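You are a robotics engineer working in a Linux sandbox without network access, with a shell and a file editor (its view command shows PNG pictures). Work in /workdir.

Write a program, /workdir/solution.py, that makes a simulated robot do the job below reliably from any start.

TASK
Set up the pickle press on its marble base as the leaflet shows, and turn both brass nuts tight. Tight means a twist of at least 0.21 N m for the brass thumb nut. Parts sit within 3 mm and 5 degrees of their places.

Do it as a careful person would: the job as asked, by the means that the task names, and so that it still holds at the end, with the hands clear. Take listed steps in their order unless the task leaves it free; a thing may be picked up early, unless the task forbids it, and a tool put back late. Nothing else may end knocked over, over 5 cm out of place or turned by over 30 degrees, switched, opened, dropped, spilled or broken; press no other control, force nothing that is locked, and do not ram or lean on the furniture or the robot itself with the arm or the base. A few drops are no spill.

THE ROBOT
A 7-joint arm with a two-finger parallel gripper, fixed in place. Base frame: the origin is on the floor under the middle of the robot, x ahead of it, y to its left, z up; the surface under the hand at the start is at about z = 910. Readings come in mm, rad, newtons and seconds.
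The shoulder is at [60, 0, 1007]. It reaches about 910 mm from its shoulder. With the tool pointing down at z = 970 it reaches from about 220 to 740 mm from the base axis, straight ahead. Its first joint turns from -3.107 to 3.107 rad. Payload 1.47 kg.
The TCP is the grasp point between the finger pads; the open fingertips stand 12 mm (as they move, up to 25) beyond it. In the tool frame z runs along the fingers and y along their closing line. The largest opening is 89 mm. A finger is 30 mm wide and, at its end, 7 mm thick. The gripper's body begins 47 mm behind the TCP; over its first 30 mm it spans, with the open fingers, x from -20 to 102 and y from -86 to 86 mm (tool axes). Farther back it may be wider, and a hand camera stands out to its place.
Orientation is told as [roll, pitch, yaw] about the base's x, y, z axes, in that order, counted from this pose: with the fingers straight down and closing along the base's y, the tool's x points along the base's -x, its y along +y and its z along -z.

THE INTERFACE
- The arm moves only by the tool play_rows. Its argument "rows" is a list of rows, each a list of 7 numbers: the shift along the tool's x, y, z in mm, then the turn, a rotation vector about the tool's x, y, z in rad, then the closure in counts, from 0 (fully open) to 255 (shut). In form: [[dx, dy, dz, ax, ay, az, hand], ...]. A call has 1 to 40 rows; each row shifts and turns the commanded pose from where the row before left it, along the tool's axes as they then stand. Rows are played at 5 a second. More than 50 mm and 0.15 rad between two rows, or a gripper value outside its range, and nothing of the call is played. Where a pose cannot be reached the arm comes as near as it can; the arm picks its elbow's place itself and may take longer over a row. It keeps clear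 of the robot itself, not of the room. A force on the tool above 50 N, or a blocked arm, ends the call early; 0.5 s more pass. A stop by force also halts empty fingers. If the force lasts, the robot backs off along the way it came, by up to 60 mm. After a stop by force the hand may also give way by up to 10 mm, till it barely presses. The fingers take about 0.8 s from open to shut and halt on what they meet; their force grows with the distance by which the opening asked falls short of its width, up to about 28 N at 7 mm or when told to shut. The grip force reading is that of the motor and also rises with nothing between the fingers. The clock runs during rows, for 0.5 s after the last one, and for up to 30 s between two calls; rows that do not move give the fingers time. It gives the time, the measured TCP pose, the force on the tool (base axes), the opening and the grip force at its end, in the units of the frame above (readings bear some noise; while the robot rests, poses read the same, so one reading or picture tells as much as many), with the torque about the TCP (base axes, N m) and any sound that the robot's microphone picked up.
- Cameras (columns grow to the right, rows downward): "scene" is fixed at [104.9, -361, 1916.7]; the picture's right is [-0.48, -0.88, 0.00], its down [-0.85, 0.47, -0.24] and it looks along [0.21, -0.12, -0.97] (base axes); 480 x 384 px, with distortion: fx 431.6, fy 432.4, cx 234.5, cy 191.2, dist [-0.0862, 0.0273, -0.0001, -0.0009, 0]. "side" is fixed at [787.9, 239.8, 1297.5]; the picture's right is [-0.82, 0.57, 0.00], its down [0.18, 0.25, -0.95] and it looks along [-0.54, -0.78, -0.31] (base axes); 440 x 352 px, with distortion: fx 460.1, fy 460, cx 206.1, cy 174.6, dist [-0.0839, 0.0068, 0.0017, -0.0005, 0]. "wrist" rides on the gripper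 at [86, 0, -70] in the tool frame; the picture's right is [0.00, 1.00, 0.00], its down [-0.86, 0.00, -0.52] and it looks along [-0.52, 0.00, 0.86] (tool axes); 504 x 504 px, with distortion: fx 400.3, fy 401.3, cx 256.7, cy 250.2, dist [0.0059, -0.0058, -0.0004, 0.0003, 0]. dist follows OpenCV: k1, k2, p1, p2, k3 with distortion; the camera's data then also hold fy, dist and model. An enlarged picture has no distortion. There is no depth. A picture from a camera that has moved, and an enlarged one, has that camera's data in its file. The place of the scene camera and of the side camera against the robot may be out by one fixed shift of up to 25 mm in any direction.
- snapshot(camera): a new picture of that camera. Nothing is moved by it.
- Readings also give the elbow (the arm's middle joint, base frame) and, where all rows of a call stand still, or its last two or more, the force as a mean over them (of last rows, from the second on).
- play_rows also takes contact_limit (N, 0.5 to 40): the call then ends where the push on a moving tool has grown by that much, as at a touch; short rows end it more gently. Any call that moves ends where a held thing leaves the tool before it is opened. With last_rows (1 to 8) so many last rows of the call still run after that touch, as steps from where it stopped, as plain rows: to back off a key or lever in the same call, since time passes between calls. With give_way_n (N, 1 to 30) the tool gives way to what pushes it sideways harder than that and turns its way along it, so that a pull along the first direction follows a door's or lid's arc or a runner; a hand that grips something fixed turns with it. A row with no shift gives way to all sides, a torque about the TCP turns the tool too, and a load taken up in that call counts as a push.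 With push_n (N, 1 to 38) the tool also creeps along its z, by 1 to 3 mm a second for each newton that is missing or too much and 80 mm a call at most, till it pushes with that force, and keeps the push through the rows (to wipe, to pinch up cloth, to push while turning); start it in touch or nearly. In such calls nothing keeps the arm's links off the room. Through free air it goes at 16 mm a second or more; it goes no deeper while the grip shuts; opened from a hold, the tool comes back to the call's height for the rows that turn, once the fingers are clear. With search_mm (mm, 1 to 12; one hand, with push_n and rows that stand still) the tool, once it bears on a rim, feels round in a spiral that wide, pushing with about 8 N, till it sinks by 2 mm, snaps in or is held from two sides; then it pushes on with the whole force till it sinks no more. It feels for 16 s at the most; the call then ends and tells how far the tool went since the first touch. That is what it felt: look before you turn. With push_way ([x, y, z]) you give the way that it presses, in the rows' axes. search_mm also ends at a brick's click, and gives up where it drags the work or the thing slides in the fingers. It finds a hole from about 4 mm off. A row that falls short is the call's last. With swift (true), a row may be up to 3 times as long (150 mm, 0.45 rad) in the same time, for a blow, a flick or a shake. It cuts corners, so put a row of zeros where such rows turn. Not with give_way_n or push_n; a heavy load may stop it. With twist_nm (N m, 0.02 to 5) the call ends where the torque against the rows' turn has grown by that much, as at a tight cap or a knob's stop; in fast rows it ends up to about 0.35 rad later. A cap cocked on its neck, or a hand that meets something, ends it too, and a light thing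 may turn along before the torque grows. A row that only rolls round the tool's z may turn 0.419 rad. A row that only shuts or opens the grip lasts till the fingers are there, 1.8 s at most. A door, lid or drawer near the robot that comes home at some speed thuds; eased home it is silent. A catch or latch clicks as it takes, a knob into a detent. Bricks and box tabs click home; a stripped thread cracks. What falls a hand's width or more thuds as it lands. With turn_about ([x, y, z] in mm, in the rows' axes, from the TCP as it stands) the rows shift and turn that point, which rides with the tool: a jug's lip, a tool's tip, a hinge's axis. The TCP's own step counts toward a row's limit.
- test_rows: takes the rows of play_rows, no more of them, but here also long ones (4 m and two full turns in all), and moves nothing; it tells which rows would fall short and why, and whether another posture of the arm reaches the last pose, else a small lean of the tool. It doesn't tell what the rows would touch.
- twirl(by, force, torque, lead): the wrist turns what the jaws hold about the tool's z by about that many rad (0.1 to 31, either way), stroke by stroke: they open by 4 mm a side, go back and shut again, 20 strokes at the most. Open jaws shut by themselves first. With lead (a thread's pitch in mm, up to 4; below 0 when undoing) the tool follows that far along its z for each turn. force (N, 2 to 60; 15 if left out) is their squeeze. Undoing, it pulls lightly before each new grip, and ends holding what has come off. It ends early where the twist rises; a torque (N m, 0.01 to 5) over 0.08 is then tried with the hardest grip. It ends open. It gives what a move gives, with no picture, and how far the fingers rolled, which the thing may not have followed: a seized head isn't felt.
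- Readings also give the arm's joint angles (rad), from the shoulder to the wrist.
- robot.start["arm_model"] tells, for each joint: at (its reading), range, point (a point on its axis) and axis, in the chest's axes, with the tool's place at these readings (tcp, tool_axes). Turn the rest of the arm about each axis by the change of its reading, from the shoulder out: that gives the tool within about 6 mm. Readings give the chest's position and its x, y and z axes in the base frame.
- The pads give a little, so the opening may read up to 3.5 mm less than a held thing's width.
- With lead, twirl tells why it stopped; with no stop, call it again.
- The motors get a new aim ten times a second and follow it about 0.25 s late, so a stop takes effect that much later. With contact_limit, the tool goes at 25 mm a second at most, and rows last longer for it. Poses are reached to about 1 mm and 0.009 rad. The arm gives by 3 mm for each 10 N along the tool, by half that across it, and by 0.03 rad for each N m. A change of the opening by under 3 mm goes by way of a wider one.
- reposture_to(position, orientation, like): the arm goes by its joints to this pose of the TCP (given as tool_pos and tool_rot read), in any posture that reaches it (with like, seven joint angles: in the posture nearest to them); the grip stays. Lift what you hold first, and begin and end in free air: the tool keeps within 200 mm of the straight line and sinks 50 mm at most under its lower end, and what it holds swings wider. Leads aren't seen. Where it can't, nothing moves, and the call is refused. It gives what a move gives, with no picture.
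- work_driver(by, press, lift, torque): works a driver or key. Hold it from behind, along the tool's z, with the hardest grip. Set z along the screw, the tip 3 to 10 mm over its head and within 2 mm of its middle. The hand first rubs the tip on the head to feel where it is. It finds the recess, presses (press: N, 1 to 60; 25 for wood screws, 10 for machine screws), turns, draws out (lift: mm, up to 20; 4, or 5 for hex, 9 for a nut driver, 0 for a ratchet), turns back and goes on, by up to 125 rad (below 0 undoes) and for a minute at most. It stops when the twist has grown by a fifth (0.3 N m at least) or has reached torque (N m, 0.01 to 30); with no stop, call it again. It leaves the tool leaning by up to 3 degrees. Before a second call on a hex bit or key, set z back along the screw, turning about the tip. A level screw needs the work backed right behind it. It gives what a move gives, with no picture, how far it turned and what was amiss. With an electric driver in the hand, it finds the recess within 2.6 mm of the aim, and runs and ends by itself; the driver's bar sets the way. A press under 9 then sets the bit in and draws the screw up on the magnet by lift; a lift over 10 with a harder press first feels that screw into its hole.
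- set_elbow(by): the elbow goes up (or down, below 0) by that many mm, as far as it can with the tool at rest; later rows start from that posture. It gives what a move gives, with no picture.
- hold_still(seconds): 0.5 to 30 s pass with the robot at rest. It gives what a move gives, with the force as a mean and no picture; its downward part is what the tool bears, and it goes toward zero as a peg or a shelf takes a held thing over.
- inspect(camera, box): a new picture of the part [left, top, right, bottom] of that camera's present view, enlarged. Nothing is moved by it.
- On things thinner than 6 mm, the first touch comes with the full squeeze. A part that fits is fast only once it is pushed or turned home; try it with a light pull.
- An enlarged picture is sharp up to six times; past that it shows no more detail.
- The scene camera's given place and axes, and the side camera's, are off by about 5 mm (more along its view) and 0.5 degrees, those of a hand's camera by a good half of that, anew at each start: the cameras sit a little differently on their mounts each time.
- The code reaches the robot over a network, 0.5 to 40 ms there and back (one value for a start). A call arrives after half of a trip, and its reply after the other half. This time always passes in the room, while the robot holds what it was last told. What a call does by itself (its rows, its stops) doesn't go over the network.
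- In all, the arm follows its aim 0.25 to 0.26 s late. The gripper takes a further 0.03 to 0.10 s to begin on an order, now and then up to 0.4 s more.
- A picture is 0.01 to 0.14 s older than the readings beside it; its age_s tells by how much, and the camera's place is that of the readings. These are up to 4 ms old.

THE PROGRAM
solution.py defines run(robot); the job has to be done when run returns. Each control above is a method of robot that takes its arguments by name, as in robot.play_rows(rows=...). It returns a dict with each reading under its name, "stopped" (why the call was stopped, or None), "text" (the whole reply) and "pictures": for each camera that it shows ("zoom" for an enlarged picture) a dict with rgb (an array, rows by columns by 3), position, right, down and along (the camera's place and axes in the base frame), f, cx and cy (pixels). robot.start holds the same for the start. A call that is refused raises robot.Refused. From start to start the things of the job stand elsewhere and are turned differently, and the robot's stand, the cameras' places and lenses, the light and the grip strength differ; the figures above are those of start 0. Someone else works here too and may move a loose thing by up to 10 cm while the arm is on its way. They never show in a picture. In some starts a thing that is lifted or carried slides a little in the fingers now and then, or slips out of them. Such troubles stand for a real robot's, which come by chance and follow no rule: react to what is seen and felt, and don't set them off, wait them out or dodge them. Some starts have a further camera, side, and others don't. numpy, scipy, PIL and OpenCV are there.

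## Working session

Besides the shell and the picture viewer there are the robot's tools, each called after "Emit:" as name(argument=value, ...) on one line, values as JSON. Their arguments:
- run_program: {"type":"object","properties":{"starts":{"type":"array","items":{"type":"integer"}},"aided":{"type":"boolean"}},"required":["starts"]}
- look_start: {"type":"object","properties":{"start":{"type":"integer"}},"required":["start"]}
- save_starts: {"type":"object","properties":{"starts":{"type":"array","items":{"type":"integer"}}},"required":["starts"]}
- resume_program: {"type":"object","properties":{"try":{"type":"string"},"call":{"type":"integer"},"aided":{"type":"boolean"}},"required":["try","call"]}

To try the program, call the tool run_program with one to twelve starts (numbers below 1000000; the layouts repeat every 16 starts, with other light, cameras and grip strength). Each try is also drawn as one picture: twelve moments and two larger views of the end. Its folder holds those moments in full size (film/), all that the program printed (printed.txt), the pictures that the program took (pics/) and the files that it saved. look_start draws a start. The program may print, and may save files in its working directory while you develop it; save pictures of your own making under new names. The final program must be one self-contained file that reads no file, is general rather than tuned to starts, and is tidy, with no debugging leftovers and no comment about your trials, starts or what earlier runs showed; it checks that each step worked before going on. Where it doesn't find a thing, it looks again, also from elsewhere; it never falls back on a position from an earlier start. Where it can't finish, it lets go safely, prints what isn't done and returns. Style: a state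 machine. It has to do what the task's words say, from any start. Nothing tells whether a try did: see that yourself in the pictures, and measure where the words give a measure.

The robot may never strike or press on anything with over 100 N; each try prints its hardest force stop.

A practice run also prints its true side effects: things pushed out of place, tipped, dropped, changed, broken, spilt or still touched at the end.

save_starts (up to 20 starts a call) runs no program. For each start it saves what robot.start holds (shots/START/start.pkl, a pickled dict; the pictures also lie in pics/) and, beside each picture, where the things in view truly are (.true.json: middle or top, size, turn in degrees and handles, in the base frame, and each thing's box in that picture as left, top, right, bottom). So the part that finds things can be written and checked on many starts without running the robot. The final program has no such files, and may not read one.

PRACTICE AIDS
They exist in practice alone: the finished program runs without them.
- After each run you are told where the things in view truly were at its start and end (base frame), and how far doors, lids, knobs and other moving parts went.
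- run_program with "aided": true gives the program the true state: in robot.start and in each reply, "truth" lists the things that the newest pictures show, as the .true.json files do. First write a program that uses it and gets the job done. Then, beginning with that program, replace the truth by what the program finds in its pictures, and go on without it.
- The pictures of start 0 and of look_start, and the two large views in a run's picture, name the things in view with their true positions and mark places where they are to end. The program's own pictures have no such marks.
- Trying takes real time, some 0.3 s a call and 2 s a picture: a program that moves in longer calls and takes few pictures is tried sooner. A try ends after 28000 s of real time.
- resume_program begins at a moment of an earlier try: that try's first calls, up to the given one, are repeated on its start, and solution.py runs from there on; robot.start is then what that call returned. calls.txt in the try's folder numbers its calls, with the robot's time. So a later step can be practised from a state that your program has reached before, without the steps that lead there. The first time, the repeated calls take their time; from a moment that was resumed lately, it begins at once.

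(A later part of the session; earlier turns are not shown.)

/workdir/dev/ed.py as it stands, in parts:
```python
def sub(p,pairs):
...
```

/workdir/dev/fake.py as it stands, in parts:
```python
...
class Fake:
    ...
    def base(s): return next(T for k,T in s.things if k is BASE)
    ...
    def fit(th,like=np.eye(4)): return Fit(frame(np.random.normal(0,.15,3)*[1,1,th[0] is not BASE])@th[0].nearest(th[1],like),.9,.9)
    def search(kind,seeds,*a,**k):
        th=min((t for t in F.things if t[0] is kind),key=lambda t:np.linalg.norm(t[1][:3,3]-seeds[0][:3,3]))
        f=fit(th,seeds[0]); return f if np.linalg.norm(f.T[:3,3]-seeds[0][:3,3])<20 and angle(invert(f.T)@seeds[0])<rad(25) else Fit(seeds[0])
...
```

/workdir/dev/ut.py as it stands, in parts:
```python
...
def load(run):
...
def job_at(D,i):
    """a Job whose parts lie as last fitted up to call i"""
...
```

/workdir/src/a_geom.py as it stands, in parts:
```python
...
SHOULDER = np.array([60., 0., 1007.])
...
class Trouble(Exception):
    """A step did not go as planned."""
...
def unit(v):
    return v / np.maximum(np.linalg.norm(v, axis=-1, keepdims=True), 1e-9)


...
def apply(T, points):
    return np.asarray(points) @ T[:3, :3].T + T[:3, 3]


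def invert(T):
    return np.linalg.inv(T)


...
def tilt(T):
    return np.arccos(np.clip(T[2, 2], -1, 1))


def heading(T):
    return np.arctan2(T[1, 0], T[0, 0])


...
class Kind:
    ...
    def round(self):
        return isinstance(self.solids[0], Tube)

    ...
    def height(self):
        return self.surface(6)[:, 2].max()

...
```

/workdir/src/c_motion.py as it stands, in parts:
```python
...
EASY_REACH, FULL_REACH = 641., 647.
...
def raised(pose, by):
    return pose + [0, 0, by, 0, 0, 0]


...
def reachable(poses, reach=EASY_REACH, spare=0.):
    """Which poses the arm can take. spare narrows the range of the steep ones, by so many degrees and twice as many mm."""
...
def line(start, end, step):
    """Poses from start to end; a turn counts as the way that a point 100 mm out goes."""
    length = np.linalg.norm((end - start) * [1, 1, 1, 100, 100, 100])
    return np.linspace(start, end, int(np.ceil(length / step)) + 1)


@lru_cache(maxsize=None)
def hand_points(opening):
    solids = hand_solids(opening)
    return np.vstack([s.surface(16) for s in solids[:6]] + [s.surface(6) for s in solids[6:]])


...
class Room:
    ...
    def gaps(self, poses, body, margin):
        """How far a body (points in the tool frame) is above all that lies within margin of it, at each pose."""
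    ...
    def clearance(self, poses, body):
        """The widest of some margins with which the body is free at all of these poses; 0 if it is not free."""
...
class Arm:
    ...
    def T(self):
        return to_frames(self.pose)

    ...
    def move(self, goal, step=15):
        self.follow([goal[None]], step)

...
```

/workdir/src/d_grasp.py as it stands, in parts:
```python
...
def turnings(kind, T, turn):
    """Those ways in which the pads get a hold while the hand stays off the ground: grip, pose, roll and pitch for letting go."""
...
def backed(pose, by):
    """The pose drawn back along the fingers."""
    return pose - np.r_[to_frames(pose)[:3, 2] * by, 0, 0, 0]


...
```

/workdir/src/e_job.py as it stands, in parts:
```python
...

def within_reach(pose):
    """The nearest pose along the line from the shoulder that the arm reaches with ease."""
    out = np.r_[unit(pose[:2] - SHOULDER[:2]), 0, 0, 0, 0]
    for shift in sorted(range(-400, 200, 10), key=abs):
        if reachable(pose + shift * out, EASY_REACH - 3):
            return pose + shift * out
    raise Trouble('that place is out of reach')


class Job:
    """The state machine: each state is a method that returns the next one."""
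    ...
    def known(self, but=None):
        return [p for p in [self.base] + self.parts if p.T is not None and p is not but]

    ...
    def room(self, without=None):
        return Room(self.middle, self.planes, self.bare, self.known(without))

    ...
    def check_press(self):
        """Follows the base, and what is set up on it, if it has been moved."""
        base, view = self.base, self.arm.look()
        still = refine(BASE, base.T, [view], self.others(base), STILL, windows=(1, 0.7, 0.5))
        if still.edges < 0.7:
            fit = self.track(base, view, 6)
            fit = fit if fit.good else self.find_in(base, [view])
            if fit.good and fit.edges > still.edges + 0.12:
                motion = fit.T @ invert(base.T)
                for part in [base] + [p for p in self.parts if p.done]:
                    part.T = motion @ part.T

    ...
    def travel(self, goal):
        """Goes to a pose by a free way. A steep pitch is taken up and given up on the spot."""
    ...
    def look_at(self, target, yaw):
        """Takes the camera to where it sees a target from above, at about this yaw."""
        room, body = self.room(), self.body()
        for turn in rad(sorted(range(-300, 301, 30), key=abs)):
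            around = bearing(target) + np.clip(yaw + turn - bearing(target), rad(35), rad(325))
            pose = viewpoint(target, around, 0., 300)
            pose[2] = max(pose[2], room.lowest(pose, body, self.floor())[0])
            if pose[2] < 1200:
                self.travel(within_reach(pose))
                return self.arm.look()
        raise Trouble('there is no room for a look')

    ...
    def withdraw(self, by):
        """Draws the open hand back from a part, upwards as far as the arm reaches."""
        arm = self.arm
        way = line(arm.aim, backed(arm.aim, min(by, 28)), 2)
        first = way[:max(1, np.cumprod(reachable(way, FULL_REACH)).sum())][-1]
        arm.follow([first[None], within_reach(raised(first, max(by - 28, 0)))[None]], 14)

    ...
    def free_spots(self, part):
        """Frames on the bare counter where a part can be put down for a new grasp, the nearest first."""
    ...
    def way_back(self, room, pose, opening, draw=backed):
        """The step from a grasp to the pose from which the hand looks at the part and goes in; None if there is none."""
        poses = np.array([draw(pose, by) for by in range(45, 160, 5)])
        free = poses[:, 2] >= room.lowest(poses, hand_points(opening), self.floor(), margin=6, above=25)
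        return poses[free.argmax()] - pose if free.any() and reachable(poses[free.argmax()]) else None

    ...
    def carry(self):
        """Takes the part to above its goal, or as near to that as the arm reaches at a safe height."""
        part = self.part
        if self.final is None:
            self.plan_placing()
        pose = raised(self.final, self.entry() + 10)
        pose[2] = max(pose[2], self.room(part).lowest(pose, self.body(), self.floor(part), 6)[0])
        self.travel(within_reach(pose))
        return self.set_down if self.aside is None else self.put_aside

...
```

```bash
cd /workdir && ls runs | tail -30 && cat dev/wrap.py && cat dev/ut.py && cat dev/tr.sh dev/ed.py
```

```text
017_start3
018_start0
018_start1
018_start2
018_start3
019_start16
019_start18
019_start21
019_start28
020_start17
020_start19
020_start22
020_start27
021_start36
021_start37
021_start38
021_start39
021_start40
021_start41
022_start42
022_start44
022_start45
023_start44
024_start40
025_start40
026_start40
027_start46
027_start47
027_start48
027_start50


# ======== development recorder ========
import pickle as _pk, time as _tm, traceback as _tb, io as _io, contextlib as _cl
_KN={'press base':BASE,'drip dish':DISH,'cucumber basket':BASKET,'wooden pressing plate':PLATE,'green pressing block':BLOCK,'cross bar':BAR,'brass thumb nut':NUT}
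class _Rec:
    def __init__(s,r): s.r=r; s.start=r.start; s.Refused=r.Refused; s.log=[('start',{},r.start)]; s.truth=r.start.get('truth'); s.f=open('trace.txt','w'); s.t=0; s.fits=[]
    def w(s,*a): print(f'{len(s.log)-1:3d} {s.t:5.1f}',*a,file=s.f,flush=True)
    def __getattr__(s,n):
        def call(**k):
            try: r=getattr(s.r,n)(**k)
            except s.Refused as e: s.log.append((n,k,str(e))); s.w('REFUSED',n,e); raise
            s.log.append((n,k,r)); s.t=r.get('time_s',s.t)
            if r.get('pictures'): s.truth=r.get('truth')
            else:
                snd=[l for l in r['text'].split('\n') if 'sound' in l]
                o={a:b for a,b in k.items() if a not in('rows','like','position','orientation')}
                s.w('   ',n[:5],len(k.get('rows',[])) or '',o or '',r.get('tool_pos'),np.round(np.degrees(r.get('tool_rot',0))).astype(int),'F',r.get('mean force',r.get('wrist_force')),'T',r.get('wrist_torque'),'w',r.get('width'),r.get('fingers rolled',''),(r.get('stopped') or '')[:70],snd or '')
            return r
        return call
def _cmp(rec,kind,T):
    c=apply(T,UP*kind.height/2); ts=[t for t in rec.truth or [] if _KN.get(t['name']) is kind]
    s=f'{kind.name} {np.round(c,1)} yaw {np.degrees(heading(T)):.1f} tilt {np.degrees(tilt(T)):.1f}'
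    if ts:
        t=min(ts,key=lambda t:np.linalg.norm(t['centre']-c)); s+=f" ERR {np.round(c-t['centre'],1)} (yaw {t['yaw']:.0f} tilt {t['tilt']})"
    return s
_run=run
def run(robot):
    rec=_Rec(robot); g=globals()
    def wrap(name):
        f=getattr(Job,name)
        def h(self,*a,**k):
            rec.w('==',name,self.part.kind.name); t=_tm.process_time()
            try: return f(self,*a,**k)
            except Trouble as e: rec.w('!! TROUBLE',e); raise
            finally:
                if name=='survey':
                    rec.w('mount',np.round(self.arm.mount[:3,3],2),'planes',[(np.round(n,3),round(d)) for n,d in self.planes],'cpu',round(_tm.process_time()-t,1))
                    rec.truth=rec.start.get('truth')
                    for p in self.known(): rec.w('  ',_cmp(rec,p.kind,p.T))
                if name=='measure_in_hand': rec.w('  in hand',np.round(self.in_hand[:3,3],1),np.round(self.in_hand[:3,2],3))
        setattr(Job,name,h)
    for n in _STATES:
        if hasattr(Job,n): wrap(n)
    for n in ('search','find','refine','follow'):
        def mk(n,f):
            def h(kind,*a,**k):
                rec.depth=getattr(rec,'__dict__').get('depth',0)+1
                try: fit=f(kind,*a,**k)
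                finally: rec.depth-=1
                if rec.depth==0:
                    rec.w('  ',n,f'e{fit.edges:.2f} c{fit.colour:.2f}',_cmp(rec,kind,fit.T)); rec.fits.append((len(rec.log)-1,n,kind.name,fit.T,fit.edges,fit.colour))
                return fit
            return h
        g[n]=mk(n,g[n])
    job=Job(rec)
    try: (g.get('_main') or (lambda j:j.run()))(job)
    except BaseException: rec.w(_tb.format_exc()); print(_tb.format_exc()[-500:])
    finally: _pk.dump(dict(log=rec.log,fits=rec.fits,mount=job.arm.mount,counter=job.arm.counter,planes=job.planes,bare=job.bare,middle=job.middle),open('log.pkl','wb'))
_STATES='survey locate approach take carry set_down let_go check_placed screw recover finish give_up measure_in_hand drag audit start_thread tighten put_aside caught check_press'.split()
import sys,pickle,json,time,glob,os
exec(''.join(open(f).read() for f in sorted(glob.glob('/workdir/src/*.py'))))
np.set_printoptions(precision=2,suppress=True,linewidth=200)
KN={'press base':BASE,'drip dish':DISH,'cucumber basket':BASKET,'wooden pressing plate':PLATE,'green pressing block':BLOCK,'cross bar':BAR,'brass thumb nut':NUT}
def truths(tr):
    return [(KN[t['name']],frame([*t['centre'][:2],t['centre'][2]-KN[t['name']].height/2],[0,0,rad(t['yaw'])]),t) for t in tr or [] if t['name'] in KN]
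def overlay(view,items,scale=2,others=()):
    im=cv2.resize(view.rgb[:,:,::-1],None,fx=scale,fy=scale,interpolation=cv2.INTER_CUBIC)
    for k,T in items:
        o=Outline(k,T,view,[(a.solids,b) for a,b in list(items)+list(others) if b is not T])
        for u in view.project(apply(T,o.points)):
            cv2.circle(im,tuple(int(c) for c in np.round((u+.5)*scale-.5)),1,(0,0,255) if k is not NUT else (255,0,0),-1)
    return im
def sheet(name,ims,cols,size):
    ims=[cv2.resize(i,(size,int(size*i.shape[0]/i.shape[1])),interpolation=cv2.INTER_AREA) for i in ims]
    ims=[np.pad(i,((0,size-i.shape[0]),(0,0),(0,0))) for i in ims]
    while len(ims)%cols: ims.append(np.zeros_like(ims[0]))
    cv2.imwrite(name,np.vstack([np.hstack(ims[i:i+cols]) for i in range(0,len(ims),cols)]))
MOUNT0=np.eye(4); MOUNT0[:3,:3]=CAMERA_AXES; MOUNT0[:3,3]=CAMERA
def hand_at(D,i):
    L=D['log']; j=i
    while not isinstance(L[j][2],dict) or 'tool_pos' not in L[j][2]: j-=1
    q=L[j][2]; return q['width'],to_frames(np.r_[q['tool_pos'],q['tool_rot']])
def survey_ids(D):
    P=pics(D); return P[:next((j for j,i in enumerate(P) if D['log'][i][0]=='inspect' or hand_at(D,i)[0]<80),len(P))]
def load(run):
    D=pickle.load(open(f'/workdir/runs/{run}/log.pkl','rb'))
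    if np.shape(D['mount'])!=(4,4):
        f=f'/workdir/runs/{run}/mount.npy'
        if not os.path.exists(f):
            shots=[(D['log'][i][2]['pictures']['wrist'],(None,hand_at(D,i)[1])) for i in survey_ids(D)]
            np.save(f,calibrate(shots,match_pictures([p for p,_ in shots]),MOUNT0))
        D['mount']=np.load(f)
    return D
def view_at(D,i,mount=None):
    r=D['log'][i][2]; p=next(iter(r['pictures'].values())); w,T=hand_at(D,i)
    v=View(p,T@(D['mount'] if mount is None else mount),D['counter'],(hand_solids(float(np.clip(w,0,88.9))),T))
    v.truth=truths(r.get('truth')); v.T=T; v.width=w; v.picture=p
    return v
def pics(D): return [i for i,(n,k,r) in enumerate(D['log']) if n in('snapshot','inspect')]
class R0:
    def __init__(s,st): s.start=st
def job_at(D,i):
    """a Job whose parts lie as last fitted up to call i"""
    L=D['log']; job=Job(R0(L[0][2])); job.middle,job.planes,job.bare=D['middle'],D['planes'],D['bare']; job.arm.mount,job.arm.counter=D['mount'],D['counter']
    nuts=[]
    for n,what,name,T,e,c in D['fits']:
        if n>i or e<0.6: continue
        ps=[p for p in [job.base]+job.parts if p.kind.name==name]
        p=next((p for p in ps if p.T is None),None) or min(ps,key=lambda p:np.linalg.norm(p.T[:3,3]-T[:3,3])); p.T=T
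    for p in job.parts:
        s,u,l=job.misplaced(p,p.T,THREAD_LENGTH*(p.kind is NUT)); p.done=s<3 and abs(u)<3
    job.part=next((p for p in job.parts if not p.done),None)
    job.arm.reading=next(r for n,a,r in L[i::-1] if isinstance(r,dict) and 'tool_pos' in r); job.arm.aim=job.arm.pose
    return job
#!/bin/bash
# tr.sh RUN FROM TO : trace between call numbers
awk -v a=$2 -v b=$3 '$1>=a && $1<=b' /workdir/runs/$1/trace.txt | sed -e 's/  */ /g' -e "s/{'contact_limit': \([0-9.]*\)}/L\1/" -e 's/: the force on the tool changed.*//' -e 's/ T \[[^]]*\]//' | grep -v "== measure_in\|== check_press" | cut -c1-${4:-170}
def sub(p,pairs):
    s=open(p).read()
    for a,b in pairs:
        if isinstance(a,tuple):
            assert s.count(a[0])==1,(a[0],s.count(a[0]))
            i=s.index(a[0]); j=s.index(a[1],i) if a[1] else len(s); s=s[:i]+b+s[j:]
        else:
            assert s.count(a)==1,(a,s.count(a)); s=s.replace(a,b)
    open(p,'w').write(s)
```

```bash
cd /workdir && python - <<'E'
import glob,re
v=[]
for f in sorted(glob.glob('runs/02*/trace.txt')):
    L=open(f).read().split('\n')
    for i,l in enumerate(L):
        if '== check_press' in l:
            nx=[x for x in L[i+1:i+4] if 'marble base' in x and ('refine' in x or 'follow' in x or 'find' in x)]
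            if nx:
                e=float(re.search(r' e([0-9.]+)',nx[0]).group(1)); v.append(e)
                if e<0.72: print(f[5:17],[re.sub(r' +',' ',x)[:130] for x in nx])
import numpy as np; print(len(v),np.percentile(v,[0,5,25,50,75]))
E
```

```text
020_start17/ [' 46 88.0 refine e0.62 c0.70 marble base [ 389.3 -501.6 984.8] yaw 44.9 tilt 0.0 ERR [ 0.3 0.4 -0.2] (yaw -135 tilt 0)']
020_start17/ [' 55 99.9 refine e0.66 c0.69 marble base [ 389.2 -501.8 984.8] yaw 45.0 tilt 0.0 ERR [ 0.2 0.2 -0.2] (yaw -135 tilt 0)']
020_start22/ [' 93 162.4 refine e0.58 c0.54 marble base [473. 357.1 984.9] yaw 53.6 tilt 0.0 ERR [-0. 0.1 -0.1] (yaw 54 tilt 0)']
020_start22/ ['102 174.8 refine e0.56 c0.47 marble base [472.9 357.2 984.9] yaw 53.6 tilt 0.0 ERR [-0.1 0.2 -0.1] (yaw 54 tilt 0)']
020_start22/ ['177 274.7 refine e0.71 c0.67 marble base [473.5 356.8 984.8] yaw 53.5 tilt 0.0 ERR [ 0.5 -0.2 -0.2] (yaw 54 tilt 0)']
020_start27/ [' 46 87.3 refine e0.63 c0.73 marble base [ 319.1 -502.1 984.8] yaw 45.2 tilt 0.0 ERR [ 1.1 -0.1 -0.2] (yaw -135 tilt 0)']
020_start27/ [' 55 99.1 refine e0.60 c0.66 marble base [ 318.8 -502.5 984.8] yaw 45.1 tilt 0.0 ERR [ 0.8 -0.5 -0.2] (yaw -135 tilt 0)']
021_start36/ [' 46 88.2 refine e0.68 c0.80 marble base [ 389.7 -502.1 984.7] yaw 45.0 tilt 0.0 ERR [ 0.7 -0.1 -0.3] (yaw -135 tilt 0)']
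021_start36/ [' 55 102.2 refine e0.58 c0.74 marble base [ 389.2 -501.8 984.7] yaw 44.9 tilt 0.0 ERR [ 0.2 0.2 -0.3] (yaw -135 tilt 0)']
021_start37/ [' 46 89.3 refine e0.64 c0.81 marble base [ 389.8 -431.6 984.8] yaw 45.0 tilt 0.0 ERR [ 0.8 -0.6 -0.2] (yaw -135 tilt 0)']
021_start37/ [' 55 103.5 refine e0.65 c0.77 marble base [ 389.6 -431.6 984.8] yaw 44.9 tilt 0.0 ERR [ 0.6 -0.6 -0.2] (yaw -135 tilt 0)']
021_start37/ ['195 331.3 refine e0.58 c0.63 marble base [ 388.9 -431.6 984.8] yaw 44.8 tilt 0.0 ERR [ 2.9 -1.6 -0.2] (yaw -137 tilt 0)']
021_start39/ ['188 307.1 refine e0.59 c0.75 marble base [ 341. -396.2 984.8] yaw 129.5 tilt 0.0 ERR [ 0. -0.2 -0.2] (yaw 130 tilt 0)']
021_start40/ [' 46 87.9 refine e0.62 c0.75 marble base [ 389.5 -502. 984.7] yaw 45.1 tilt 0.0 ERR [ 0.5 0. -0.3] (yaw -135 tilt 0)']
021_start40/ ['138 228.1 refine e0.65 c0.60 marble base [ 389.3 -502.1 984.7] yaw 45.0 tilt 0.0 ERR [ 0.3 -0.1 -0.3] (yaw -135 tilt 0)']
021_start40/ ['175 413.8 refine e0.58 c0.72 marble base [ 389.1 -502.3 984.7] yaw 45.0 tilt 0.0 ERR [ 0.1 -0.3 -0.3] (yaw -135 tilt 0)']
021_start41/ [' 56 104.2 refine e0.68 c0.89 marble base [ 327.3 -390.3 984.8] yaw 140.7 tilt 0.0 ERR [-0.7 0.7 -0.2] (yaw -39 tilt 0)']
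021_start41/ ['139 223.7 refine e0.71 c0.48 marble base [ 327.4 -390.8 984.8] yaw 140.8 tilt 0.0 ERR [-0.6 0.2 -0.2] (yaw -39 tilt 0)']
022_start42/ [' 71 154.8 refine e0.71 c0.84 marble base [ 389.7 -431.4 984.8] yaw 45.0 tilt 0.0 ERR [ 0.7 -0.4 -0.2] (yaw -135 tilt 0)']
022_start44/ ['251 435.0 refine e0.60 c0.44 marble base [529.7 -30. 984.8] yaw 89.9 tilt 0.0 ERR [-0.3 -0. -0.2] (yaw -90 tilt 0)', '251 435.0 follow e0.63 c0.42 marble base [529.8 -29.9 984.8] yaw 90.0 tilt 0.0 ERR [-0.2 0.1 -0.2] (yaw -90 tilt 0)']
022_start44/ ['304 494.6 refine e0.70 c0.47 marble base [529.8 -30.1 984.7] yaw 89.9 tilt 0.0 ERR [-0.2 -0.1 -0.3] (yaw -90 tilt 0)']
022_start44/ ['357 554.7 refine e0.65 c0.44 marble base [529.9 -30. 984.8] yaw 89.9 tilt 0.0 ERR [-0.1 -0. -0.2] (yaw -90 tilt 0)', '357 554.7 follow e0.66 c0.45 marble base [529.9 -30. 984.8] yaw 89.9 tilt 0.0 ERR [-0.1 0. -0.2] (yaw -90 tilt 0)']
022_start44/ ['410 615.4 refine e0.64 c0.43 marble base [529.8 -30. 984.8] yaw 90.0 tilt 0.0 ERR [-0.2 0. -0.2] (yaw -90 tilt 0)', '410 615.4 follow e0.66 c0.42 marble base [529.9 -29.9 984.8] yaw 90.0 tilt 0.0 ERR [-0.1 0.1 -0.2] (yaw -90 tilt 0)']
022_start45/ [' 77 148.3 refine e0.65 c0.85 marble base [ 231.8 -493.5 984.8] yaw -64.5 tilt 0.0 ERR [-0.2 0.5 -0.2] (yaw 116 tilt 0)', ' 77 148.3 follow e0.72 c0.86 marble base [ 231.9 -493.9 984.8] yaw -64.7 tilt 0.0 ERR [-0.1 0.1 -0.2] (yaw 116 tilt 0)']
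023_start44/ [' 60 452.4 refine e0.64 c0.39 marble base [529.8 -30.1 984.8] yaw 89.9 tilt 0.0 ERR [-0.2 -0.1 -0.2] (yaw -90 tilt 0)', ' 60 452.4 follow e0.65 c0.40 marble base [529.9 -30.1 984.8] yaw 89.9 tilt 0.0 ERR [-0.1 -0.1 -0.2] (yaw -90 tilt 0)']
027_start47/ [' 66 131.0 refine e0.60 c0.93 marble base [529.8 -30.3 984.8] yaw 89.9 tilt 0.0 ERR [-0.2 -0.3 -0.2] (yaw -90 tilt 0)', ' 66 131.0 follow e0.62 c0.93 marble base [529.9 -30.4 984.8] yaw 89.9 tilt 0.0 ERR [-0.1 -0.4 -0.2] (yaw -90 tilt 0)']
027_start47/ [' 75 146.1 refine e0.63 c0.73 marble base [529.6 -30. 984.8] yaw 90.0 tilt 0.0 ERR [-0.4 0. -0.2] (yaw -90 tilt 0)', ' 75 146.1 follow e0.63 c0.74 marble base [529.6 -30. 984.8] yaw 90.1 tilt 0.0 ERR [-0.4 0. -0.2] (yaw -90 tilt 0)']
027_start47/ ['242 468.4 refine e0.70 c0.61 marble base [529.7 -30. 984.8] yaw 90.0 tilt 0.0 ERR [-0.3 -0. -0.2] (yaw -90 tilt 0)']
027_start48/ [' 67 137.9 refine e0.63 c0.73 marble base [ 388.8 -501.9 984.7] yaw 44.9 tilt 0.0 ERR [-0.2 0.1 -0.3] (yaw -135 tilt 0)', ' 67 137.9 follow e0.62 c0.73 marble base [ 388.8 -501.9 984.7] yaw 44.9 tilt 0.0 ERR [-0.2 0.1 -0.3] (yaw -135 tilt 0)']
027_start48/ [' 76 153.9 refine e0.58 c0.68 marble base [ 388.8 -501.7 984.7] yaw 45.0 tilt 0.0 ERR [-0.2 0.3 -0.3] (yaw -135 tilt 0)', ' 76 153.9 follow e0.66 c0.70 marble base [ 389.1 -501.2 984.7] yaw 45.2 tilt 0.0 ERR [ 0.1 0.8 -0.3] (yaw -135 tilt 0)']
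027_start48/ ['120 252.7 refine e0.70 c0.81 marble base [ 388.7 -502.1 984.7] yaw 44.9 tilt 0.0 ERR [-0.3 -0.1 -0.3] (yaw -135 tilt 0)']
027_start50/ [' 67 131.4 refine e0.63 c0.45 marble base [ 354. -423.9 984.8] yaw -41.6 tilt 0.0 ERR [ 0. -0.9 -0.2] (yaw 139 tilt 0)', ' 67 131.4 follow e0.61 c0.45 marble base [ 353.9 -424. 984.8] yaw -41.5 tilt 0.0 ERR [-0.1 -1. -0.2] (yaw 139 tilt 0)']
027_start50/ [' 76 147.7 refine e0.41 c0.42 marble base [ 354.3 -423.5 984.8] yaw -41.4 tilt 0.0 ERR [ 0.3 -0.5 -0.2] (yaw 139 tilt 0)', ' 76 147.7 follow e0.56 c0.44 marble base [ 352.4 -421.5 984.8] yaw -40.9 tilt 0.0 ERR [-1.6 1.5 -0.2] (yaw 139 tilt 0)', ' 76 147.7 find e0.36 c0.56 marble base [ 345.9 -409.9 985. ] yaw 129.1 tilt 0.0 ERR [-8.1 13.1 0. ] (yaw 139 tilt 0)']
027_start50/ ['243 451.7 refine e0.64 c0.48 marble base [ 354. -423.5 984.8] yaw -41.4 tilt 0.0 ERR [-0. 0.5 -0.2] (yaw 139 tilt 0)', '243 451.7 follow e0.64 c0.49 marble base [ 354. -423.5 984.8] yaw -41.4 tilt 0.0 ERR [ 0. 0.5 -0.2] (yaw 139 tilt 0)']
191 [0.41  0.6   0.755 0.81  0.84 ]
```

```bash
cd /workdir && cat > /tmp/a.py <<'E'
exec(open('dev/ut.py').read())
D=load('027_start48'); job=job_at(D,189)
for p in job.known(): print(p.kind.name,p.done,p.middle,np.degrees(tilt(p.T)),p.T[:3,2])
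p=job.part=job.parts[3]; room=job.room(p)
print('base',job.base.T[:3,3],np.degrees(heading(job.base.T)), 'rel',apply(invert(job.base.T),p.middle), invert(job.base.T)[:3,:3]@p.T[:3,2])
for turn in (np.pi/2,0):
  for grip,pose,release in turnings(p.kind,p.T,turn):
    print(turn,grip.width,pose[:3],np.degrees(pose[3:]),'reach',reachable(pose,spare=8),'clear',room.clearance([pose],hand_points(grip.opening)),[round(room.gaps(pose,hand_points(o),2)[0],1) for o in (grip.opening,grip.width+8)],job.way_back(room,pose,grip.opening,raised))
print(len(job.free_spots(p)))
E
python /tmp/a.py; dev/tr.sh 027_start48 170 200
```

```text
marble base False [ 389.24 -502.39  984.7 ] 0.011555785383287304 [-0.  0.  1.]
drip dish True [ 388.84 -502.84  945.05] 0.14842381235079455 [ 0. -0.  1.]
cucumber basket True [ 388.85 -502.94  971.23] 0.11048528335291882 [0. 0. 1.]
pressing plate True [ 389.03 -501.13 1000.12] 0.010224077848330699 [-0. -0.  1.]
pressing block False [ 230.35 -513.01  930.76] 89.68139387943043 [-0.94  0.35  0.01]
cross bar False [ 160.57 -703.37  939.31] 0.7514712958677063 [0.01 0.01 1.  ]
thumb nut False [ 199.75 -558.58  930.16] 0.4641578224458427 [0.   0.01 1.  ]
thumb nut False [ 153.65 -599.55  930.24] 0.4997830677853589 [0.01 0.01 1.  ]
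base [ 389.25 -502.4   909.7 ] 44.942044471281356 rel [-119.97  104.73   21.08] [-0.41  0.91  0.01]
1.5707963267948966 41.2 [ 221.69 -509.74  936.17] [  0.    59.68 159.32] reach False clear 0 [np.float64(-19.8), np.float64(-13.1)] None
1.5707963267948966 41.2 [ 221.66 -509.73  936.12] [  0.    60.   159.32] reach False clear 0 [np.float64(-19.8), np.float64(-13.1)] None
0 41.2 [ 230.35 -513.01  940.48] [  0.     0.   159.32] reach True clear 0 [np.float64(-66.2), np.float64(-66.2)] [ 0.  0. 95.  0.  0.  0.]
0 41.2 [ 230.35 -513.01  940.48] [  0.     0.   -20.68] reach True clear 0 [np.float64(-18.8), np.float64(-11.3)] [ 0.  0. 55.  0.  0.  0.]
0 39.6 [ 230.35 -513.01  940.64] [  0.     0.   249.32] reach True clear 0 [np.float64(-14.5), np.float64(-6.5)] [ 0.  0. 60.  0.  0.  0.]
0 39.6 [ 230.35 -513.01  940.64] [ 0.    0.   69.32] reach True clear 0 [np.float64(-14.5), np.float64(-6.5)] [ 0.  0. 60.  0.  0.  0.]
0 41.2 [ 232.24 -513.72  940.26] [  0.   -12.   159.32] reach True clear 0 [np.float64(-64.2), np.float64(-64.2)] [  0.   0. 115.   0.   0.   0.]
0 41.2 [ 228.46 -512.3   940.26] [  0.   -12.   -20.68] reach True clear 0 [np.float64(-16.0), np.float64(-12.8)] [ 0.  0. 60.  0.  0.  0.]
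0 39.6 [ 231.08 -511.09  940.43] [  0.   -12.   249.32] reach True clear 0 [np.float64(-14.8), np.float64(-8.0)] [ 0.  0. 60.  0.  0.  0.]
0 39.6 [ 229.62 -514.93  940.43] [  0.   -12.    69.32] reach True clear 0 [np.float64(-16.1), np.float64(-8.0)] [ 0.  0. 60.  0.  0.  0.]
0 41.2 [ 228.46 -512.3   940.26] [  0.    12.   159.32] reach True clear 0 [np.float64(-16.0), np.float64(-12.8)] [ 0.  0. 60.  0.  0.  0.]
0 41.2 [ 232.24 -513.72  940.26] [  0.    12.   -20.68] reach True clear 0 [np.float64(-11.0), np.float64(-10.6)] [ 0.  0. 60.  0.  0.  0.]
0 39.6 [ 229.62 -514.93  940.43] [  0.    12.   249.32] reach True clear 0 [np.float64(-16.1), np.float64(-8.0)] [ 0.  0. 60.  0.  0.  0.]
0 39.6 [ 231.08 -511.09  940.43] [ 0.   12.   69.32] reach True clear 0 [np.float64(-14.8), np.float64(-8.0)] [ 0.  0. 60.  0.  0.  0.]
0 41.2 [ 234.05 -514.41  939.63] [  0.   -24.   159.32] reach True clear 0 [np.float64(-107.4), np.float64(-107.4)] [  0.   0. 135.   0.   0.   0.]
0 41.2 [ 226.65 -511.61  939.63] [  0.   -24.   -20.68] reach True clear 0 [np.float64(-23.9), np.float64(-14.2)] [ 0.  0. 60.  0.  0.  0.]
0 39.6 [ 231.77 -509.25  939.79] [  0.   -24.   249.32] reach True clear 0 [np.float64(-14.6), np.float64(-9.4)] [ 0.  0. 65.  0.  0.  0.]
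0 39.6 [ 228.93 -516.77  939.79] [  0.   -24.    69.32] reach True clear 0 [np.float64(-17.1), np.float64(-9.4)] [ 0.  0. 65.  0.  0.  0.]
0 41.2 [ 226.65 -511.61  939.63] [  0.    24.   159.32] reach True clear 0 [np.float64(-23.9), np.float64(-14.2)] [ 0.  0. 60.  0.  0.  0.]
0 41.2 [ 234.05 -514.41  939.63] [  0.    24.   -20.68] reach True clear 0 [np.float64(-46.9), np.float64(-46.9)] [ 0.  0. 90.  0.  0.  0.]
0 39.6 [ 228.93 -516.77  939.79] [  0.    24.   249.32] reach True clear 0 [np.float64(-17.1), np.float64(-9.4)] [ 0.  0. 65.  0.  0.  0.]
0 39.6 [ 231.77 -509.25  939.79] [ 0.   24.   69.32] reach True clear 0 [np.float64(-14.6), np.float64(-9.4)] [ 0.  0. 65.  0.  0.  0.]
68
170 339.9 repos [217.7, -627.6, 990.4] [ 0 1 90] F [0.4, -0.4, -0.3] w 57.9 
171 342.4 play_ 10 L3.0 [218.7, -628.2, 953.4] [ 0 1 90] F [1.0, -0.7, 0.8] w 57.9 
172 342.4 follow e0.87 c0.33 pressing block [ 217.6 -628.5 941.8] yaw -0.0 tilt 1.1 ERR [ 0.6 -0.5 -0.2] (yaw -138 tilt 0)
173 344.3 play_ 3 [218.3, -628.3, 953.5] [ 0 1 90] F [-0.09, -0.12, -0.08] w 41.3 
174 345.9 play_ 5 [218.0, -628.8, 964.9] [ 0 1 90] F [0.0, 1.3, -0.3] w 41.3 
174 345.9 == carry pressing block
174 345.9 ~~ DROP pressing block row 7 of 16
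175 348.6 play_ 9 [276.6, -494.6, 1048.4] [ 0 1 90] F [-0.8, -0.4, 0.7] w 51.4 
175 348.6 !! TROUBLE it slipped out of the fingers
175 348.6 == recover pressing block
176 350.6 hold_ {'seconds': 1.5} [276.7, -494.8, 1048.4] [ 0 1 90] F [-0.16, 0.02, -0.03] w 51.4 
177 351.9 play_ 2 [276.8, -494.8, 1048.4] [ 0 1 90] F [-0.05, 0.17, -0.22] w 57.5 
178 354.1 play_ 8 [277.0, -494.5, 1108.7] [ 0 1 90] F [-0.7, 0.1, 0.5] w 57.5 
178 354.1 == locate pressing block
179 355.4 play_ 2 [277.0, -494.5, 1108.6] [ 0 1 90] F [-0.16, 0.26, 0.16] w 88.1 
180 357.0 play_ 5 [277.1, -563.9, 1116.8] [ 0 0 90] F [-0.4, 0.0, 0.7] w 88.1 
181 357.7 repos [276.6, -563.8, 1117.1] [ 0 0 90] F [0.8, -0.1, 0.4] w 88.1 
183 360.4 play_ 10 [337.1, -529.3, 1117.1] [ 0 0 150] F [0.2, 0.4, 0.1] w 88.1 
184 361.1 repos [336.9, -529.4, 1117.1] [ 0 0 150] F [0.8, 0.1, 0.2] w 88.1 
185 361.1 find e0.86 c0.70 pressing block [ 230.8 -513.3 930.5] yaw 166.1 tilt 90.3 ERR [ 0.8 -0.3 -0.5] (yaw -110 tilt 90)
186 370.3 play_ 4 [295.3, -537.9, 1116.3] [ 0 0 160] F [-0.4, -0.6, 0.4] w 88.1 
187 371.0 repos [295.4, -537.8, 1117.4] [ 0 0 159] F [-1.2, -0.3, 0.4] w 88.1 
189 371.0 follow e0.89 c0.75 pressing block [ 230.6 -513.1 930.5] yaw 69.8 tilt 90.2 ERR [ 0.6 -0.1 -0.5] (yaw -110 tilt 90)
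189 371.0 refine e0.89 c0.76 pressing block [ 230.6 -513.1 930.5] yaw 68.5 tilt 89.8 ERR [ 0.6 -0.1 -0.5] (yaw -110 tilt 90)
189 371.0 refine e0.89 c0.53 pressing block [ 230.3 -513. 930.8] yaw 70.2 tilt 89.7 ERR [ 0.3 -0. -0.2] (yaw -110 tilt 90)
189 371.0 == approach pressing block
189 371.0 == drag pressing block
189 371.0 !! TROUBLE the hand finds no way to take it
189 371.0 == recover pressing block
190 373.2 play_ 2 [295.4, -537.8, 1117.3] [ 0 0 159] F [0.11, 0.21, 0.17] w 88.1 
191 375.5 play_ 9 [283.2, -509.6, 1176.8] [ 0 0 159] F [0.8, -0.6, 0.4] w 88.1 
191 375.5 == locate pressing block
192 376.4 play_ 2 [283.2, -509.8, 1176.5] [ 0 0 159] F [-0.14, 0.0, -0.24] w 88.1 
193 378.4 play_ 6 [294.7, -537.4, 1116.6] [ 0 0 160] F [0.1, -0.3, 0.1] w 88.1 
194 379.1 repos [294.6, -537.5, 1116.8] [ 0 0 159] F [-0.3, -0.3, -0.4] w 88.1 
196 381.8 play_ 10 [238.1, -571.7, 1116.4] [ 0 0 99] F [0.5, 0.6, -0.5] w 88.1 
197 382.5 repos [238.3, -571.5, 1116.7] [ 0 0 99] F [-0.7, 0.8, -0.1] w 88.1 
198 382.5 find e0.85 c0.54 pressing block [ 230.5 -512.8 929.9] yaw 165.7 tilt 89.6 ERR [ 0.5 0.2 -1.1] (yaw -110 tilt 90)
199 405.9 play_ 10 [295.7, -536.4, 1117.5] [ 0 0 159] F [0.7, -0.2, -0.5] w 88.1 
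200 406.6 repos [295.4, -536.5, 1117.1] [ 0 0 159] F [0.1, -0.6, -0.5] w 88.1 
```

```bash
cd /workdir && for r in $(grep -l "slipped out" runs/0[01]*/trace.txt runs/02[01]*/trace.txt); do echo "--- $r"; n=$(grep -m1 "slipped out" $r | awk '{print $1}'); d=$(basename $(dirname $r)); dev/tr.sh $d $((n-2)) $((n+14)) 150 | grep -v "repos\|hold_"; done 2>&1 | head -120
```

```text
--- runs/020_start27/trace.txt
 88 146.3 play_ 3 [212.2, -682.0, 961.6] [ 0 -8 -90] F [0.25, -0.03, 0.34] w 19.8 
 89 147.8 play_ 5 [212.0, -682.2, 971.8] [ 0 -8 -90] F [1.1, -0.8, 0.0] w 19.8 
 89 147.8 == carry pressing plate
 90 150.0 play_ 17 [255.5, -653.3, 1040.8] [ 0 -8 -90] F [0.8, 0.3, -0.1] w 0.0 stopped in row 7: the held thing left the tool; the commanded pose is 
 90 150.0 !! TROUBLE it slipped out of the fingers
 90 150.0 == recover pressing plate
 92 153.3 play_ 2 [251.6, -654.6, 1040.3] [ 0 -8 -90] F [0.15, -0.15, -0.09] w 37.9 
 93 155.6 play_ 9 [243.2, -620.6, 1099.1] [ 0 -8 -90] F [0.0, -0.8, -0.1] w 37.9 
 93 155.6 == locate pressing plate
 94 157.2 play_ 2 [243.1, -620.7, 1098.9] [ 0 -8 -90] F [0.09, 0.0, 0.15] w 88.8 
 95 159.0 play_ 6 [263.4, -561.9, 1116.2] [ 0 0 -109] F [-1.0, -1.4, -0.2] w 88.8 
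 98 162.4 play_ 10 [282.2, -537.2, 1138.6] [ 0 0 -168] F [0.2, 0.1, 1.3] w 88.8 
100 163.1 find e0.90 c0.89 pressing plate [ 211.5 -681.9 939.7] yaw 0.0 tilt 0.3 ERR [ 0.5 0.1 -0.3] (yaw -134 tilt 0)
100 163.1 == approach pressing plate
101 182.1 play_ 2 [281.4, -537.8, 1138.6] [ 0 0 -168] F [-0.27, -0.09, 0.0] w 37.9 
102 185.9 play_ 16 [212.5, -671.9, 1003.6] [ 0 -8 -90] F [0.5, 1.4, 0.6] w 37.9 
104 186.7 search e0.93 c0.85 pressing plate [ 211. -681.9 939.9] yaw 0.0 tilt 0.1 ERR [ 0. 0.1 -0.1] (yaw -134 tilt 0)
104 186.7 == take pressing plate
--- runs/021_start37/trace.txt
156 250.0 play_ 3 [207.7, -476.1, 946.7] [-1 0 45] F [0.38, -0.32, 2.0] w 29.7 
157 251.5 play_ 5 [207.1, -475.3, 959.1] [ 0 0 45] F [0.8, 1.0, -0.5] w 29.7 
157 251.5 == carry thumb nut
158 253.9 play_ 16 [287.7, -440.9, 1065.1] [-1 0 45] F [2.2, 1.4, 0.7] w 0.0 stopped in row 9: the held thing left the tool; the commanded pose is 
158 253.9 !! TROUBLE it slipped out of the fingers
158 253.9 == recover thumb nut
160 257.2 play_ 2 [285.3, -442.0, 1062.6] [ 0 0 45] F [-0.02, 0.11, -0.24] w 43.7 
161 259.4 play_ 8 [286.0, -442.3, 1121.5] [ 0 0 45] F [0.1, -0.4, -0.2] w 43.7 
161 259.4 == locate thumb nut
162 260.7 play_ 2 [285.9, -442.4, 1121.5] [ 0 0 45] F [-0.15, -0.04, -0.22] w 88.8 
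163 262.3 play_ 5 [236.1, -490.0, 1112.8] [ 0 0 45] F [-0.5, -0.2, -0.3] w 88.8 
166 265.7 play_ 10 [304.6, -507.3, 1116.7] [ 0 0 105] F [0.4, -0.1, 0.3] w 88.8 
168 266.4 find e0.76 c0.80 thumb nut [ 245. -515.4 926.1] yaw -150.0 tilt 12.3 ERR [ 1. 0.6 -3.9] (yaw 168 tilt 180)
168 266.4 == approach thumb nut
169 291.3 play_ 2 [306.0, -507.2, 1116.7] [ 0 0 105] F [-0.08, -0.23, -0.17] w 44.0 
170 294.4 play_ 13 [235.8, -525.9, 988.0] [ -3 -12 61] F [-0.8, 0.3, -0.2] w 44.0 
172 295.2 follow e0.64 c0.26 thumb nut [ 243.6 -516.8 924.3] yaw -149.6 tilt 12.2 ERR [-0.4 -0.8 -5.7] (yaw 168 tilt 180)
--- runs/021_start39/trace.txt
 41 82.2 play_ 3 [645.0, -267.6, 957.5] [ 0 0 -89] F [-0.35, -0.2, 0.04] w 6.0 
 42 83.8 play_ 5 [645.0, -267.8, 970.5] [ 0 0 -89] F [-0.4, 0.7, 3.0] w 3.9 
 42 83.8 == carry drip dish
 43 85.1 play_ 17 [644.2, -268.1, 985.9] [ 0 0 -89] F [-0.3, -1.0, 1.8] w 0.1 stopped in row 3: the held thing left the tool; the commanded pose is 
 43 85.1 !! TROUBLE it slipped out of the fingers
 43 85.1 == recover drip dish
 45 88.3 play_ 2 [644.0, -268.3, 984.3] [ -1 0 -89] F [-0.16, -0.08, 0.11] w 14.5 
 46 90.4 play_ 8 [644.6, -268.2, 1043.9] [ -1 0 -89] F [-0.8, 0.0, 0.8] w 14.5 
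 46 90.4 == locate drip dish
 47 92.0 play_ 2 [644.6, -268.2, 1043.9] [ -1 0 -89] F [-0.03, 0.07, 0.04] w 89.2 
 48 93.8 play_ 6 [624.1, -193.2, 1116.5] [ 0 0 -90] F [0.7, 0.9, 0.3] w 89.2 
 51 97.3 play_ 10 [628.7, -205.5, 1116.4] [ 0 0 -150] F [-0.1, -0.1, -0.4] w 89.2 
 53 98.1 find e0.90 c0.83 drip dish [ 583.3 -268.5 933.8] yaw 0.0 tilt 0.2 ERR [ 0.3 0.5 -0.2] (yaw -132 tilt 0)
 53 98.1 == approach drip dish
 54 119.9 play_ 2 [628.7, -205.4, 1116.5] [ 0 0 -150] F [-0.24, 0.0, 0.12] w 14.9 
 55 122.1 play_ 8 [582.0, -206.6, 1026.2] [ 0 0 -180] F [0.1, -0.7, -0.5] w 14.9 
 57 123.0 follow e0.85 c0.83 drip dish [ 583.1 -268.7 934.1] yaw 0.0 tilt 0.2 ERR [0.1 0.3 0.1] (yaw -132 tilt 0)
 57 123.0 == take drip dish
```

```bash
cd /workdir && python - <<'E'
exec(open('dev/ed.py').read())
sub('src/e_job.py',[
("            if fit.good and fit.edges > still.edges + 0.12:","            if fit.good and fit.edges > still.edges + (0.12 if fit.sure else 0.25):"),
("""        way = line(arm.aim, backed(arm.aim, min(by, 28)), 2)
        first = way[:max(1, np.cumprod(reachable(way, FULL_REACH)).sum())][-1]
""","""        first = farthest(arm.aim, backed(arm.aim, min(by, 28)), FULL_REACH)
"""),
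('''        """Takes the part to above its goal, or as near to that as the arm reaches at a safe height."""
        part = self.part
''','''        """Lifts the part clear of its neighbours and takes it to above its goal, as near as the arm reaches up there."""
        part, arm = self.part, self.arm
'''),
("""        self.travel(within_reach(pose))
        return self.set_down if""","""        arm.move(farthest(arm.aim, raised(arm.aim, max(pose[2] - arm.aim[2], 0))), 20)
        self.travel(within_reach(pose))
        return self.set_down if"""),
('''def within_reach(pose):
    """The nearest pose along the line from the shoulder that the arm reaches with ease."""
    out = np.r_[unit(pose[:2] - SHOULDER[:2]), 0, 0, 0, 0]
    for shift in sorted(range(-400, 200, 10), key=abs):
        if reachable(pose + shift * out, EASY_REACH - 3):
            return pose + shift * out
    raise Trouble('that place is out of reach')


''',''),
])
sub('src/c_motion.py',[('''@lru_cache(maxsize=None)
def hand_points''','''def farthest(start, end, reach=EASY_REACH):
    """The pose up to which the arm gets on the straight way from start to end."""
    way = line(start, end, 2)
    return way[max(np.cumprod(reachable(way, reach)).sum() - 1, 0)]


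def within_reach(pose):
    """The nearest pose along the line from the shoulder that the arm reaches with ease."""
    out = np.r_[unit(pose[:2] - SHOULDER[:2]), 0, 0, 0, 0]
    for shift in sorted(range(-400, 200, 10), key=abs):
        if reachable(pose + shift * out, EASY_REACH - 3):
            return pose + shift * out
    raise Trouble('that place is out of reach')


@lru_cache(maxsize=None)
def hand_points''')])
E
cat dev/fake.py | head -80; cat dev/drop.py
```

```text
# kinematic stand-in for the robot with oracle vision: checks planning and clearances
exec(open('/workdir/dev/ut.py').read())
import traceback
PLUG={**{s:(-53,-562) for s in (0,1,2,3,4,8,14)},**{s:(-53,-491) for s in (5,7,9,10)},11:(-123,-562),13:(-159,-597),12:(260,-385),15:(260,-385),6:(562,-53)}
def layout(s):
    seen={}
    for f in glob.glob(f'/workdir/shots/{s}/**/*.true.json',recursive=True):
        j=json.load(open(f))
        for t in (j if isinstance(j,list) else j.get('things',j)): seen[(t['name'],tuple(t['centre']))]=t
    a=rad({12:0,15:0,6:45}.get(s,-45)); v=np.array([np.cos(a),np.sin(a),0]); u=np.array([np.sin(a),-np.cos(a),0])
    plug=np.r_[PLUG[s],1060]; leaf=plug-384.5*u+459.6*v-5*UP; n=-v*np.cos(rad(18))+UP*np.sin(rad(18))
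    return [[k,T] for k,T,t in truths(list(seen.values()))],[(-u,-u@plug-13),(n,n@leaf+21)],u,v
class Fake:
    class Refused(Exception): pass
    def __init__(s,n,verbose=False):
        s.things,s.planes,s.u,s.v=layout(n); s.start=pickle.load(open(f'/workdir/shots/{n}/start.pkl','rb'))
        s.T=to_frames(np.r_[s.start['tool_pos'],s.start['tool_rot']]); s.yaw=Arm(s).pose[5]; s.w=88.8; s.held=None; s.t=0; s.calls=0; s.npic=0
        s.min={}; s.state=''; s.verbose=verbose; s.hook=None; s.rest={id(t):t[1][2,3] for t in s.things}
    def reply(s,stopped=None,**k):
        p=to_pose(s.T,s.yaw); s.yaw=p[5]; b=bearing(p); s.calls+=1; s.t+=0.5
        if abs(p[5]-b-np.pi)>rad(172): print('   WRIST LIMIT',s.state,np.degrees(p[5]-b))
        if s.hook: s.hook(s)
        return dict(tool_pos=list(p[:3]),tool_rot=list(p[3:]),width=s.w,stopped=stopped,text='',wrist_force=[0,0,0],wrist_torque=[0,0,0],**{'mean force':[0,0,0],'joint angles':[b,0,0,0,0,0,np.pi+b-p[5]]},**k)
    def bare(s,cells):
        U,V=cells@s.u,cells@s.v; b=np.ones(U.shape,bool); wall=-s.planes[0][1]; leaf=(s.planes[1][0][2]*COUNTER-s.planes[1][1])/np.cos(rad(18))
        b&=(U<wall-8)&(V<leaf-8)&(V>leaf-440)
        for c in (wall-163,wall-590): b&=~((abs(U-c)<90)&(abs(V-(leaf-140))<115))
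        for k,T in s.things: b&=k.solids[0].distance(apply(invert(T),cells)*[1,1,0]+UP*(k.solids[0].surface(6)[:,2].mean()))>10 if not k.round else np.linalg.norm((cells-T[:3,3])[...,:2],axis=-1)>k.radius+10
        return b
    def base(s): return next(T for k,T in s.things if k is BASE)
    def floor(s,th):
        k,T=th; l=apply(invert(s.base()),T[:3,3])
        if k is NUT and np.hypot(abs(l[0])-POST_X,l[1])<3: return COUNTER+149.5
        if np.hypot(*l[:2])<4: return COUNTER+{DISH:24,BASKET:29,PLATE:73.5,BLOCK:84.5,BAR:125}.get(k,0)
        return COUNTER
    def check(s,guarded):
        H=apply(s.T,hand_points(round(s.w))); worst=(min((H@n-o).min() for n,o in s.planes),'plane')
        worst=min(worst,(H[:,2].min()-COUNTER,'counter'))
        for th in s.things:
            if th is s.held: continue
            if np.linalg.norm(th[1][:2,3]-s.T[:2,3])>330: continue
            L=apply(invert(th[1]),H); d=min(so.distance(L).min() for so in th[0].solids)
            if not(s.state in('take','screw','let_go','drag') and th[0] is s.job.part.kind): worst=min(worst,(d,th[0].name))
        if s.held and not guarded and s.state not in('take',):
            P=apply(s.held[1],s.held[0].surface(4))
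            worst=min(worst,(min((P@n-o).min() for n,o in s.planes),'held-plane'))
            for th in s.things:
                if th is not s.held and np.linalg.norm(th[1][:2,3]-s.T[:2,3])<330:
                    L=apply(invert(th[1]),P); worst=min(worst,(min(so.distance(L).min() for so in th[0].solids),'held-'+th[0].name))
        key=(s.state,s.job.part.kind.name)
        if worst<s.min.get(key,(99,)): s.min[key]=worst
    def goto(s,T,guarded=False):
        if stretch(to_pose(T))>648.5: print('   SHORT',s.state,s.job.part.kind.name,to_pose(T)[:3]); return 'short'
        a,b=to_pose(s.T,s.yaw),to_pose(T,s.yaw)
        for p in line(a,b,0.3 if guarded and (s.held or s.state=='drag') else 12)[1:]:
            N=to_frames(p)
            if s.state=='drag' and guarded:
                bar=next(t for t in s.things if t[0] is BAR); low=apply(N,hand_points(0))[:,2].min()
                if low<bar[1][2,3]+17.5 and N[2,3]<s.T[2,3]-.01: s.T=N; return 'touch'
                if low<bar[1][2,3]+19: d=(N-s.T)[:3,3]*[1,1,0]; a=bar[1][:3,0]*np.sign((N[:3,3]-bar[1][:3,3])@bar[1][:3,0]); bar[1]=frame(d)@about(s.T[:3,3],np.cross(a,d)/155)@bar[1]
            if s.held:
                P=N@s.rel
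                if guarded and s.held[0] is NUT and s.held[1][2,3]<COUNTER+150 and s.floor(s.held)>COUNTER and P[2,3]>s.held[1][2,3]+.05: return 'touch'
                if guarded and min(apply(P,s.held[0].surface(3))[:,2].min(),apply(N,hand_points(round(s.w)))[:,2].min()+(s.floor([s.held[0],P])-COUNTER))<s.floor([s.held[0],P]) and P[2,3]<s.held[1][2,3]: return 'touch'
                s.held[1]=P
            s.T=N; s.yaw=p[5]
            if not guarded: s.check(False)
        if guarded: s.check(True)
    def grip(s,c):
        w=FULL_OPENING*(1-c/255)
        if s.held and w>s.w+0.5:
            k,T=s.held; a=T[:3,2]
            if tilt(T)>rad(8):
                to=UP if a[2]>.5 else -UP if a[2]<-.9 or (k is BAR and a[2]<-.5) else a if k is PLATE else unit(a*[1,1,0]); c=np.cross(a,to)
                T=about(apply(T,UP*k.height/2),unit(c)*np.arcsin(np.linalg.norm(c)))@T; s.held[1]=frame(UP*(COUNTER-apply(T,k.surface(3))[:,2].min()))@T
                if k is BAR and T[2,2]<0: s.held[1]=s.held[1]@about(UP*9,[np.pi,0,0])
            s.held=None
        if not s.held and w<s.w-0.5:
            for th in s.things:
                g=FALLEN_GRIPS.get(th[0])

# ======== development scenario: lets parts fall while they are carried ========
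def _main(job):
    rec, arm = job.robot, job.arm
    dice = np.random.default_rng(int(abs(sum(rec.start['tool_pos'])) * 10) + _SALT)
    todo = {id(p): _N for p in job.parts if p.kind.name.split()[-1] in _WHICH}
    travel, follow_ = job.travel, arm.follow
    def faulty(legs, step=35):
        if not (arm.holding and todo.get(id(job.part)) and step == 28 and job.aside is None):
            return follow_(legs, step)
        todo[id(job.part)] -= 1
        play = arm.play
        def p(poses, **o):
            arm.play = play
            k = int(np.clip(dice.uniform(*_WHEN) * len(poses), 1, len(poses) - 2))
            chunk = np.vstack([arm.aim, poses[:k + 2]]); T = to_frames(chunk)
            wide = round(255 * (1 - (arm.opening + 10) / FULL_OPENING))
            rows = [[*map(float, s[:3, 3]), *map(float, Rotation.from_matrix(s[:3, :3]).as_rotvec()), 255 if i < k else wide]
                    for i, s in enumerate(invert(T[:-1]) @ T[1:])]
            arm.holding = False; rec.w('~~ DROP', job.part.kind.name, 'row', k, 'of', len(poses))
            arm.call('play_rows', rows=rows); arm.aim = chunk[-1]; arm.closure = wide
            raise Lost('it slipped out of the fingers')
        arm.play = p
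        follow_(legs, step)
    arm.follow = faulty
    for i in globals().get("_LOST", ()): job.parts[i].T, job.parts[i].dropped, job.parts[i].hint = None, True, arm.pose[:3]
    if globals().get("_QUICK"): job.screw = lambda: None
    job.run()
```

```bash
cd /workdir && sed -i 's/step == 28 and/step == globals().get("_STEP",28) and/' dev/drop.py && time python dev/fake.py 6 0 11 12 2>&1 | tail -40
```

```text
The press is set up and both nuts are tight.
layout 6: sim 431s calls 157 pics 61 cpu 23s; tight: [('set_down', 'dish', 3.1, 'base'), ('set_down', 'basket', 4.2, 'dish'), ('let_go', 'basket', 3.5, 'base'), ('set_down', 'block', 2.8, 'plate'), ('take', 'bar', 3.2, 'counter'), ('set_down', 'bar', 1.8, 'block'), ('let_go', 'bar', 2.7, 'block'), ('set_down', 'nut', 3.0, 'base')]
The press is set up and both nuts are tight.
layout 0: sim 437s calls 167 pics 62 cpu 24s; tight: [('set_down', 'dish', 4.5, 'base'), ('set_down', 'plate', 3.3, 'basket'), ('take', 'bar', 0.6, 'counter'), ('set_down', 'bar', 2.1, 'block'), ('set_down', 'nut', 3.0, 'base')]
The press is set up and both nuts are tight.
layout 11: sim 434s calls 166 pics 62 cpu 28s; tight: [('set_down', 'dish', 4.4, 'base'), ('set_down', 'plate', 3.3, 'basket'), ('set_down', 'block', 2.9, 'plate'), ('take', 'bar', 0.6, 'counter'), ('let_go', 'bar', 2.7, 'block'), ('set_down', 'bar', 1.8, 'block'), ('set_down', 'nut', 3.2, 'base')]
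The press is set up and both nuts are tight.
layout 12: sim 401s calls 148 pics 59 cpu 22s; tight: [('set_down', 'dish', 3.1, 'base'), ('set_down', 'basket', 4.4, 'dish'), ('set_down', 'plate', 3.3, 'basket'), ('set_down', 'bar', 2.1, 'block'), ('set_down', 'nut', 2.9, 'base')]
real	1m39.274s
user	1m27.675s
sys	0m2.800s
```

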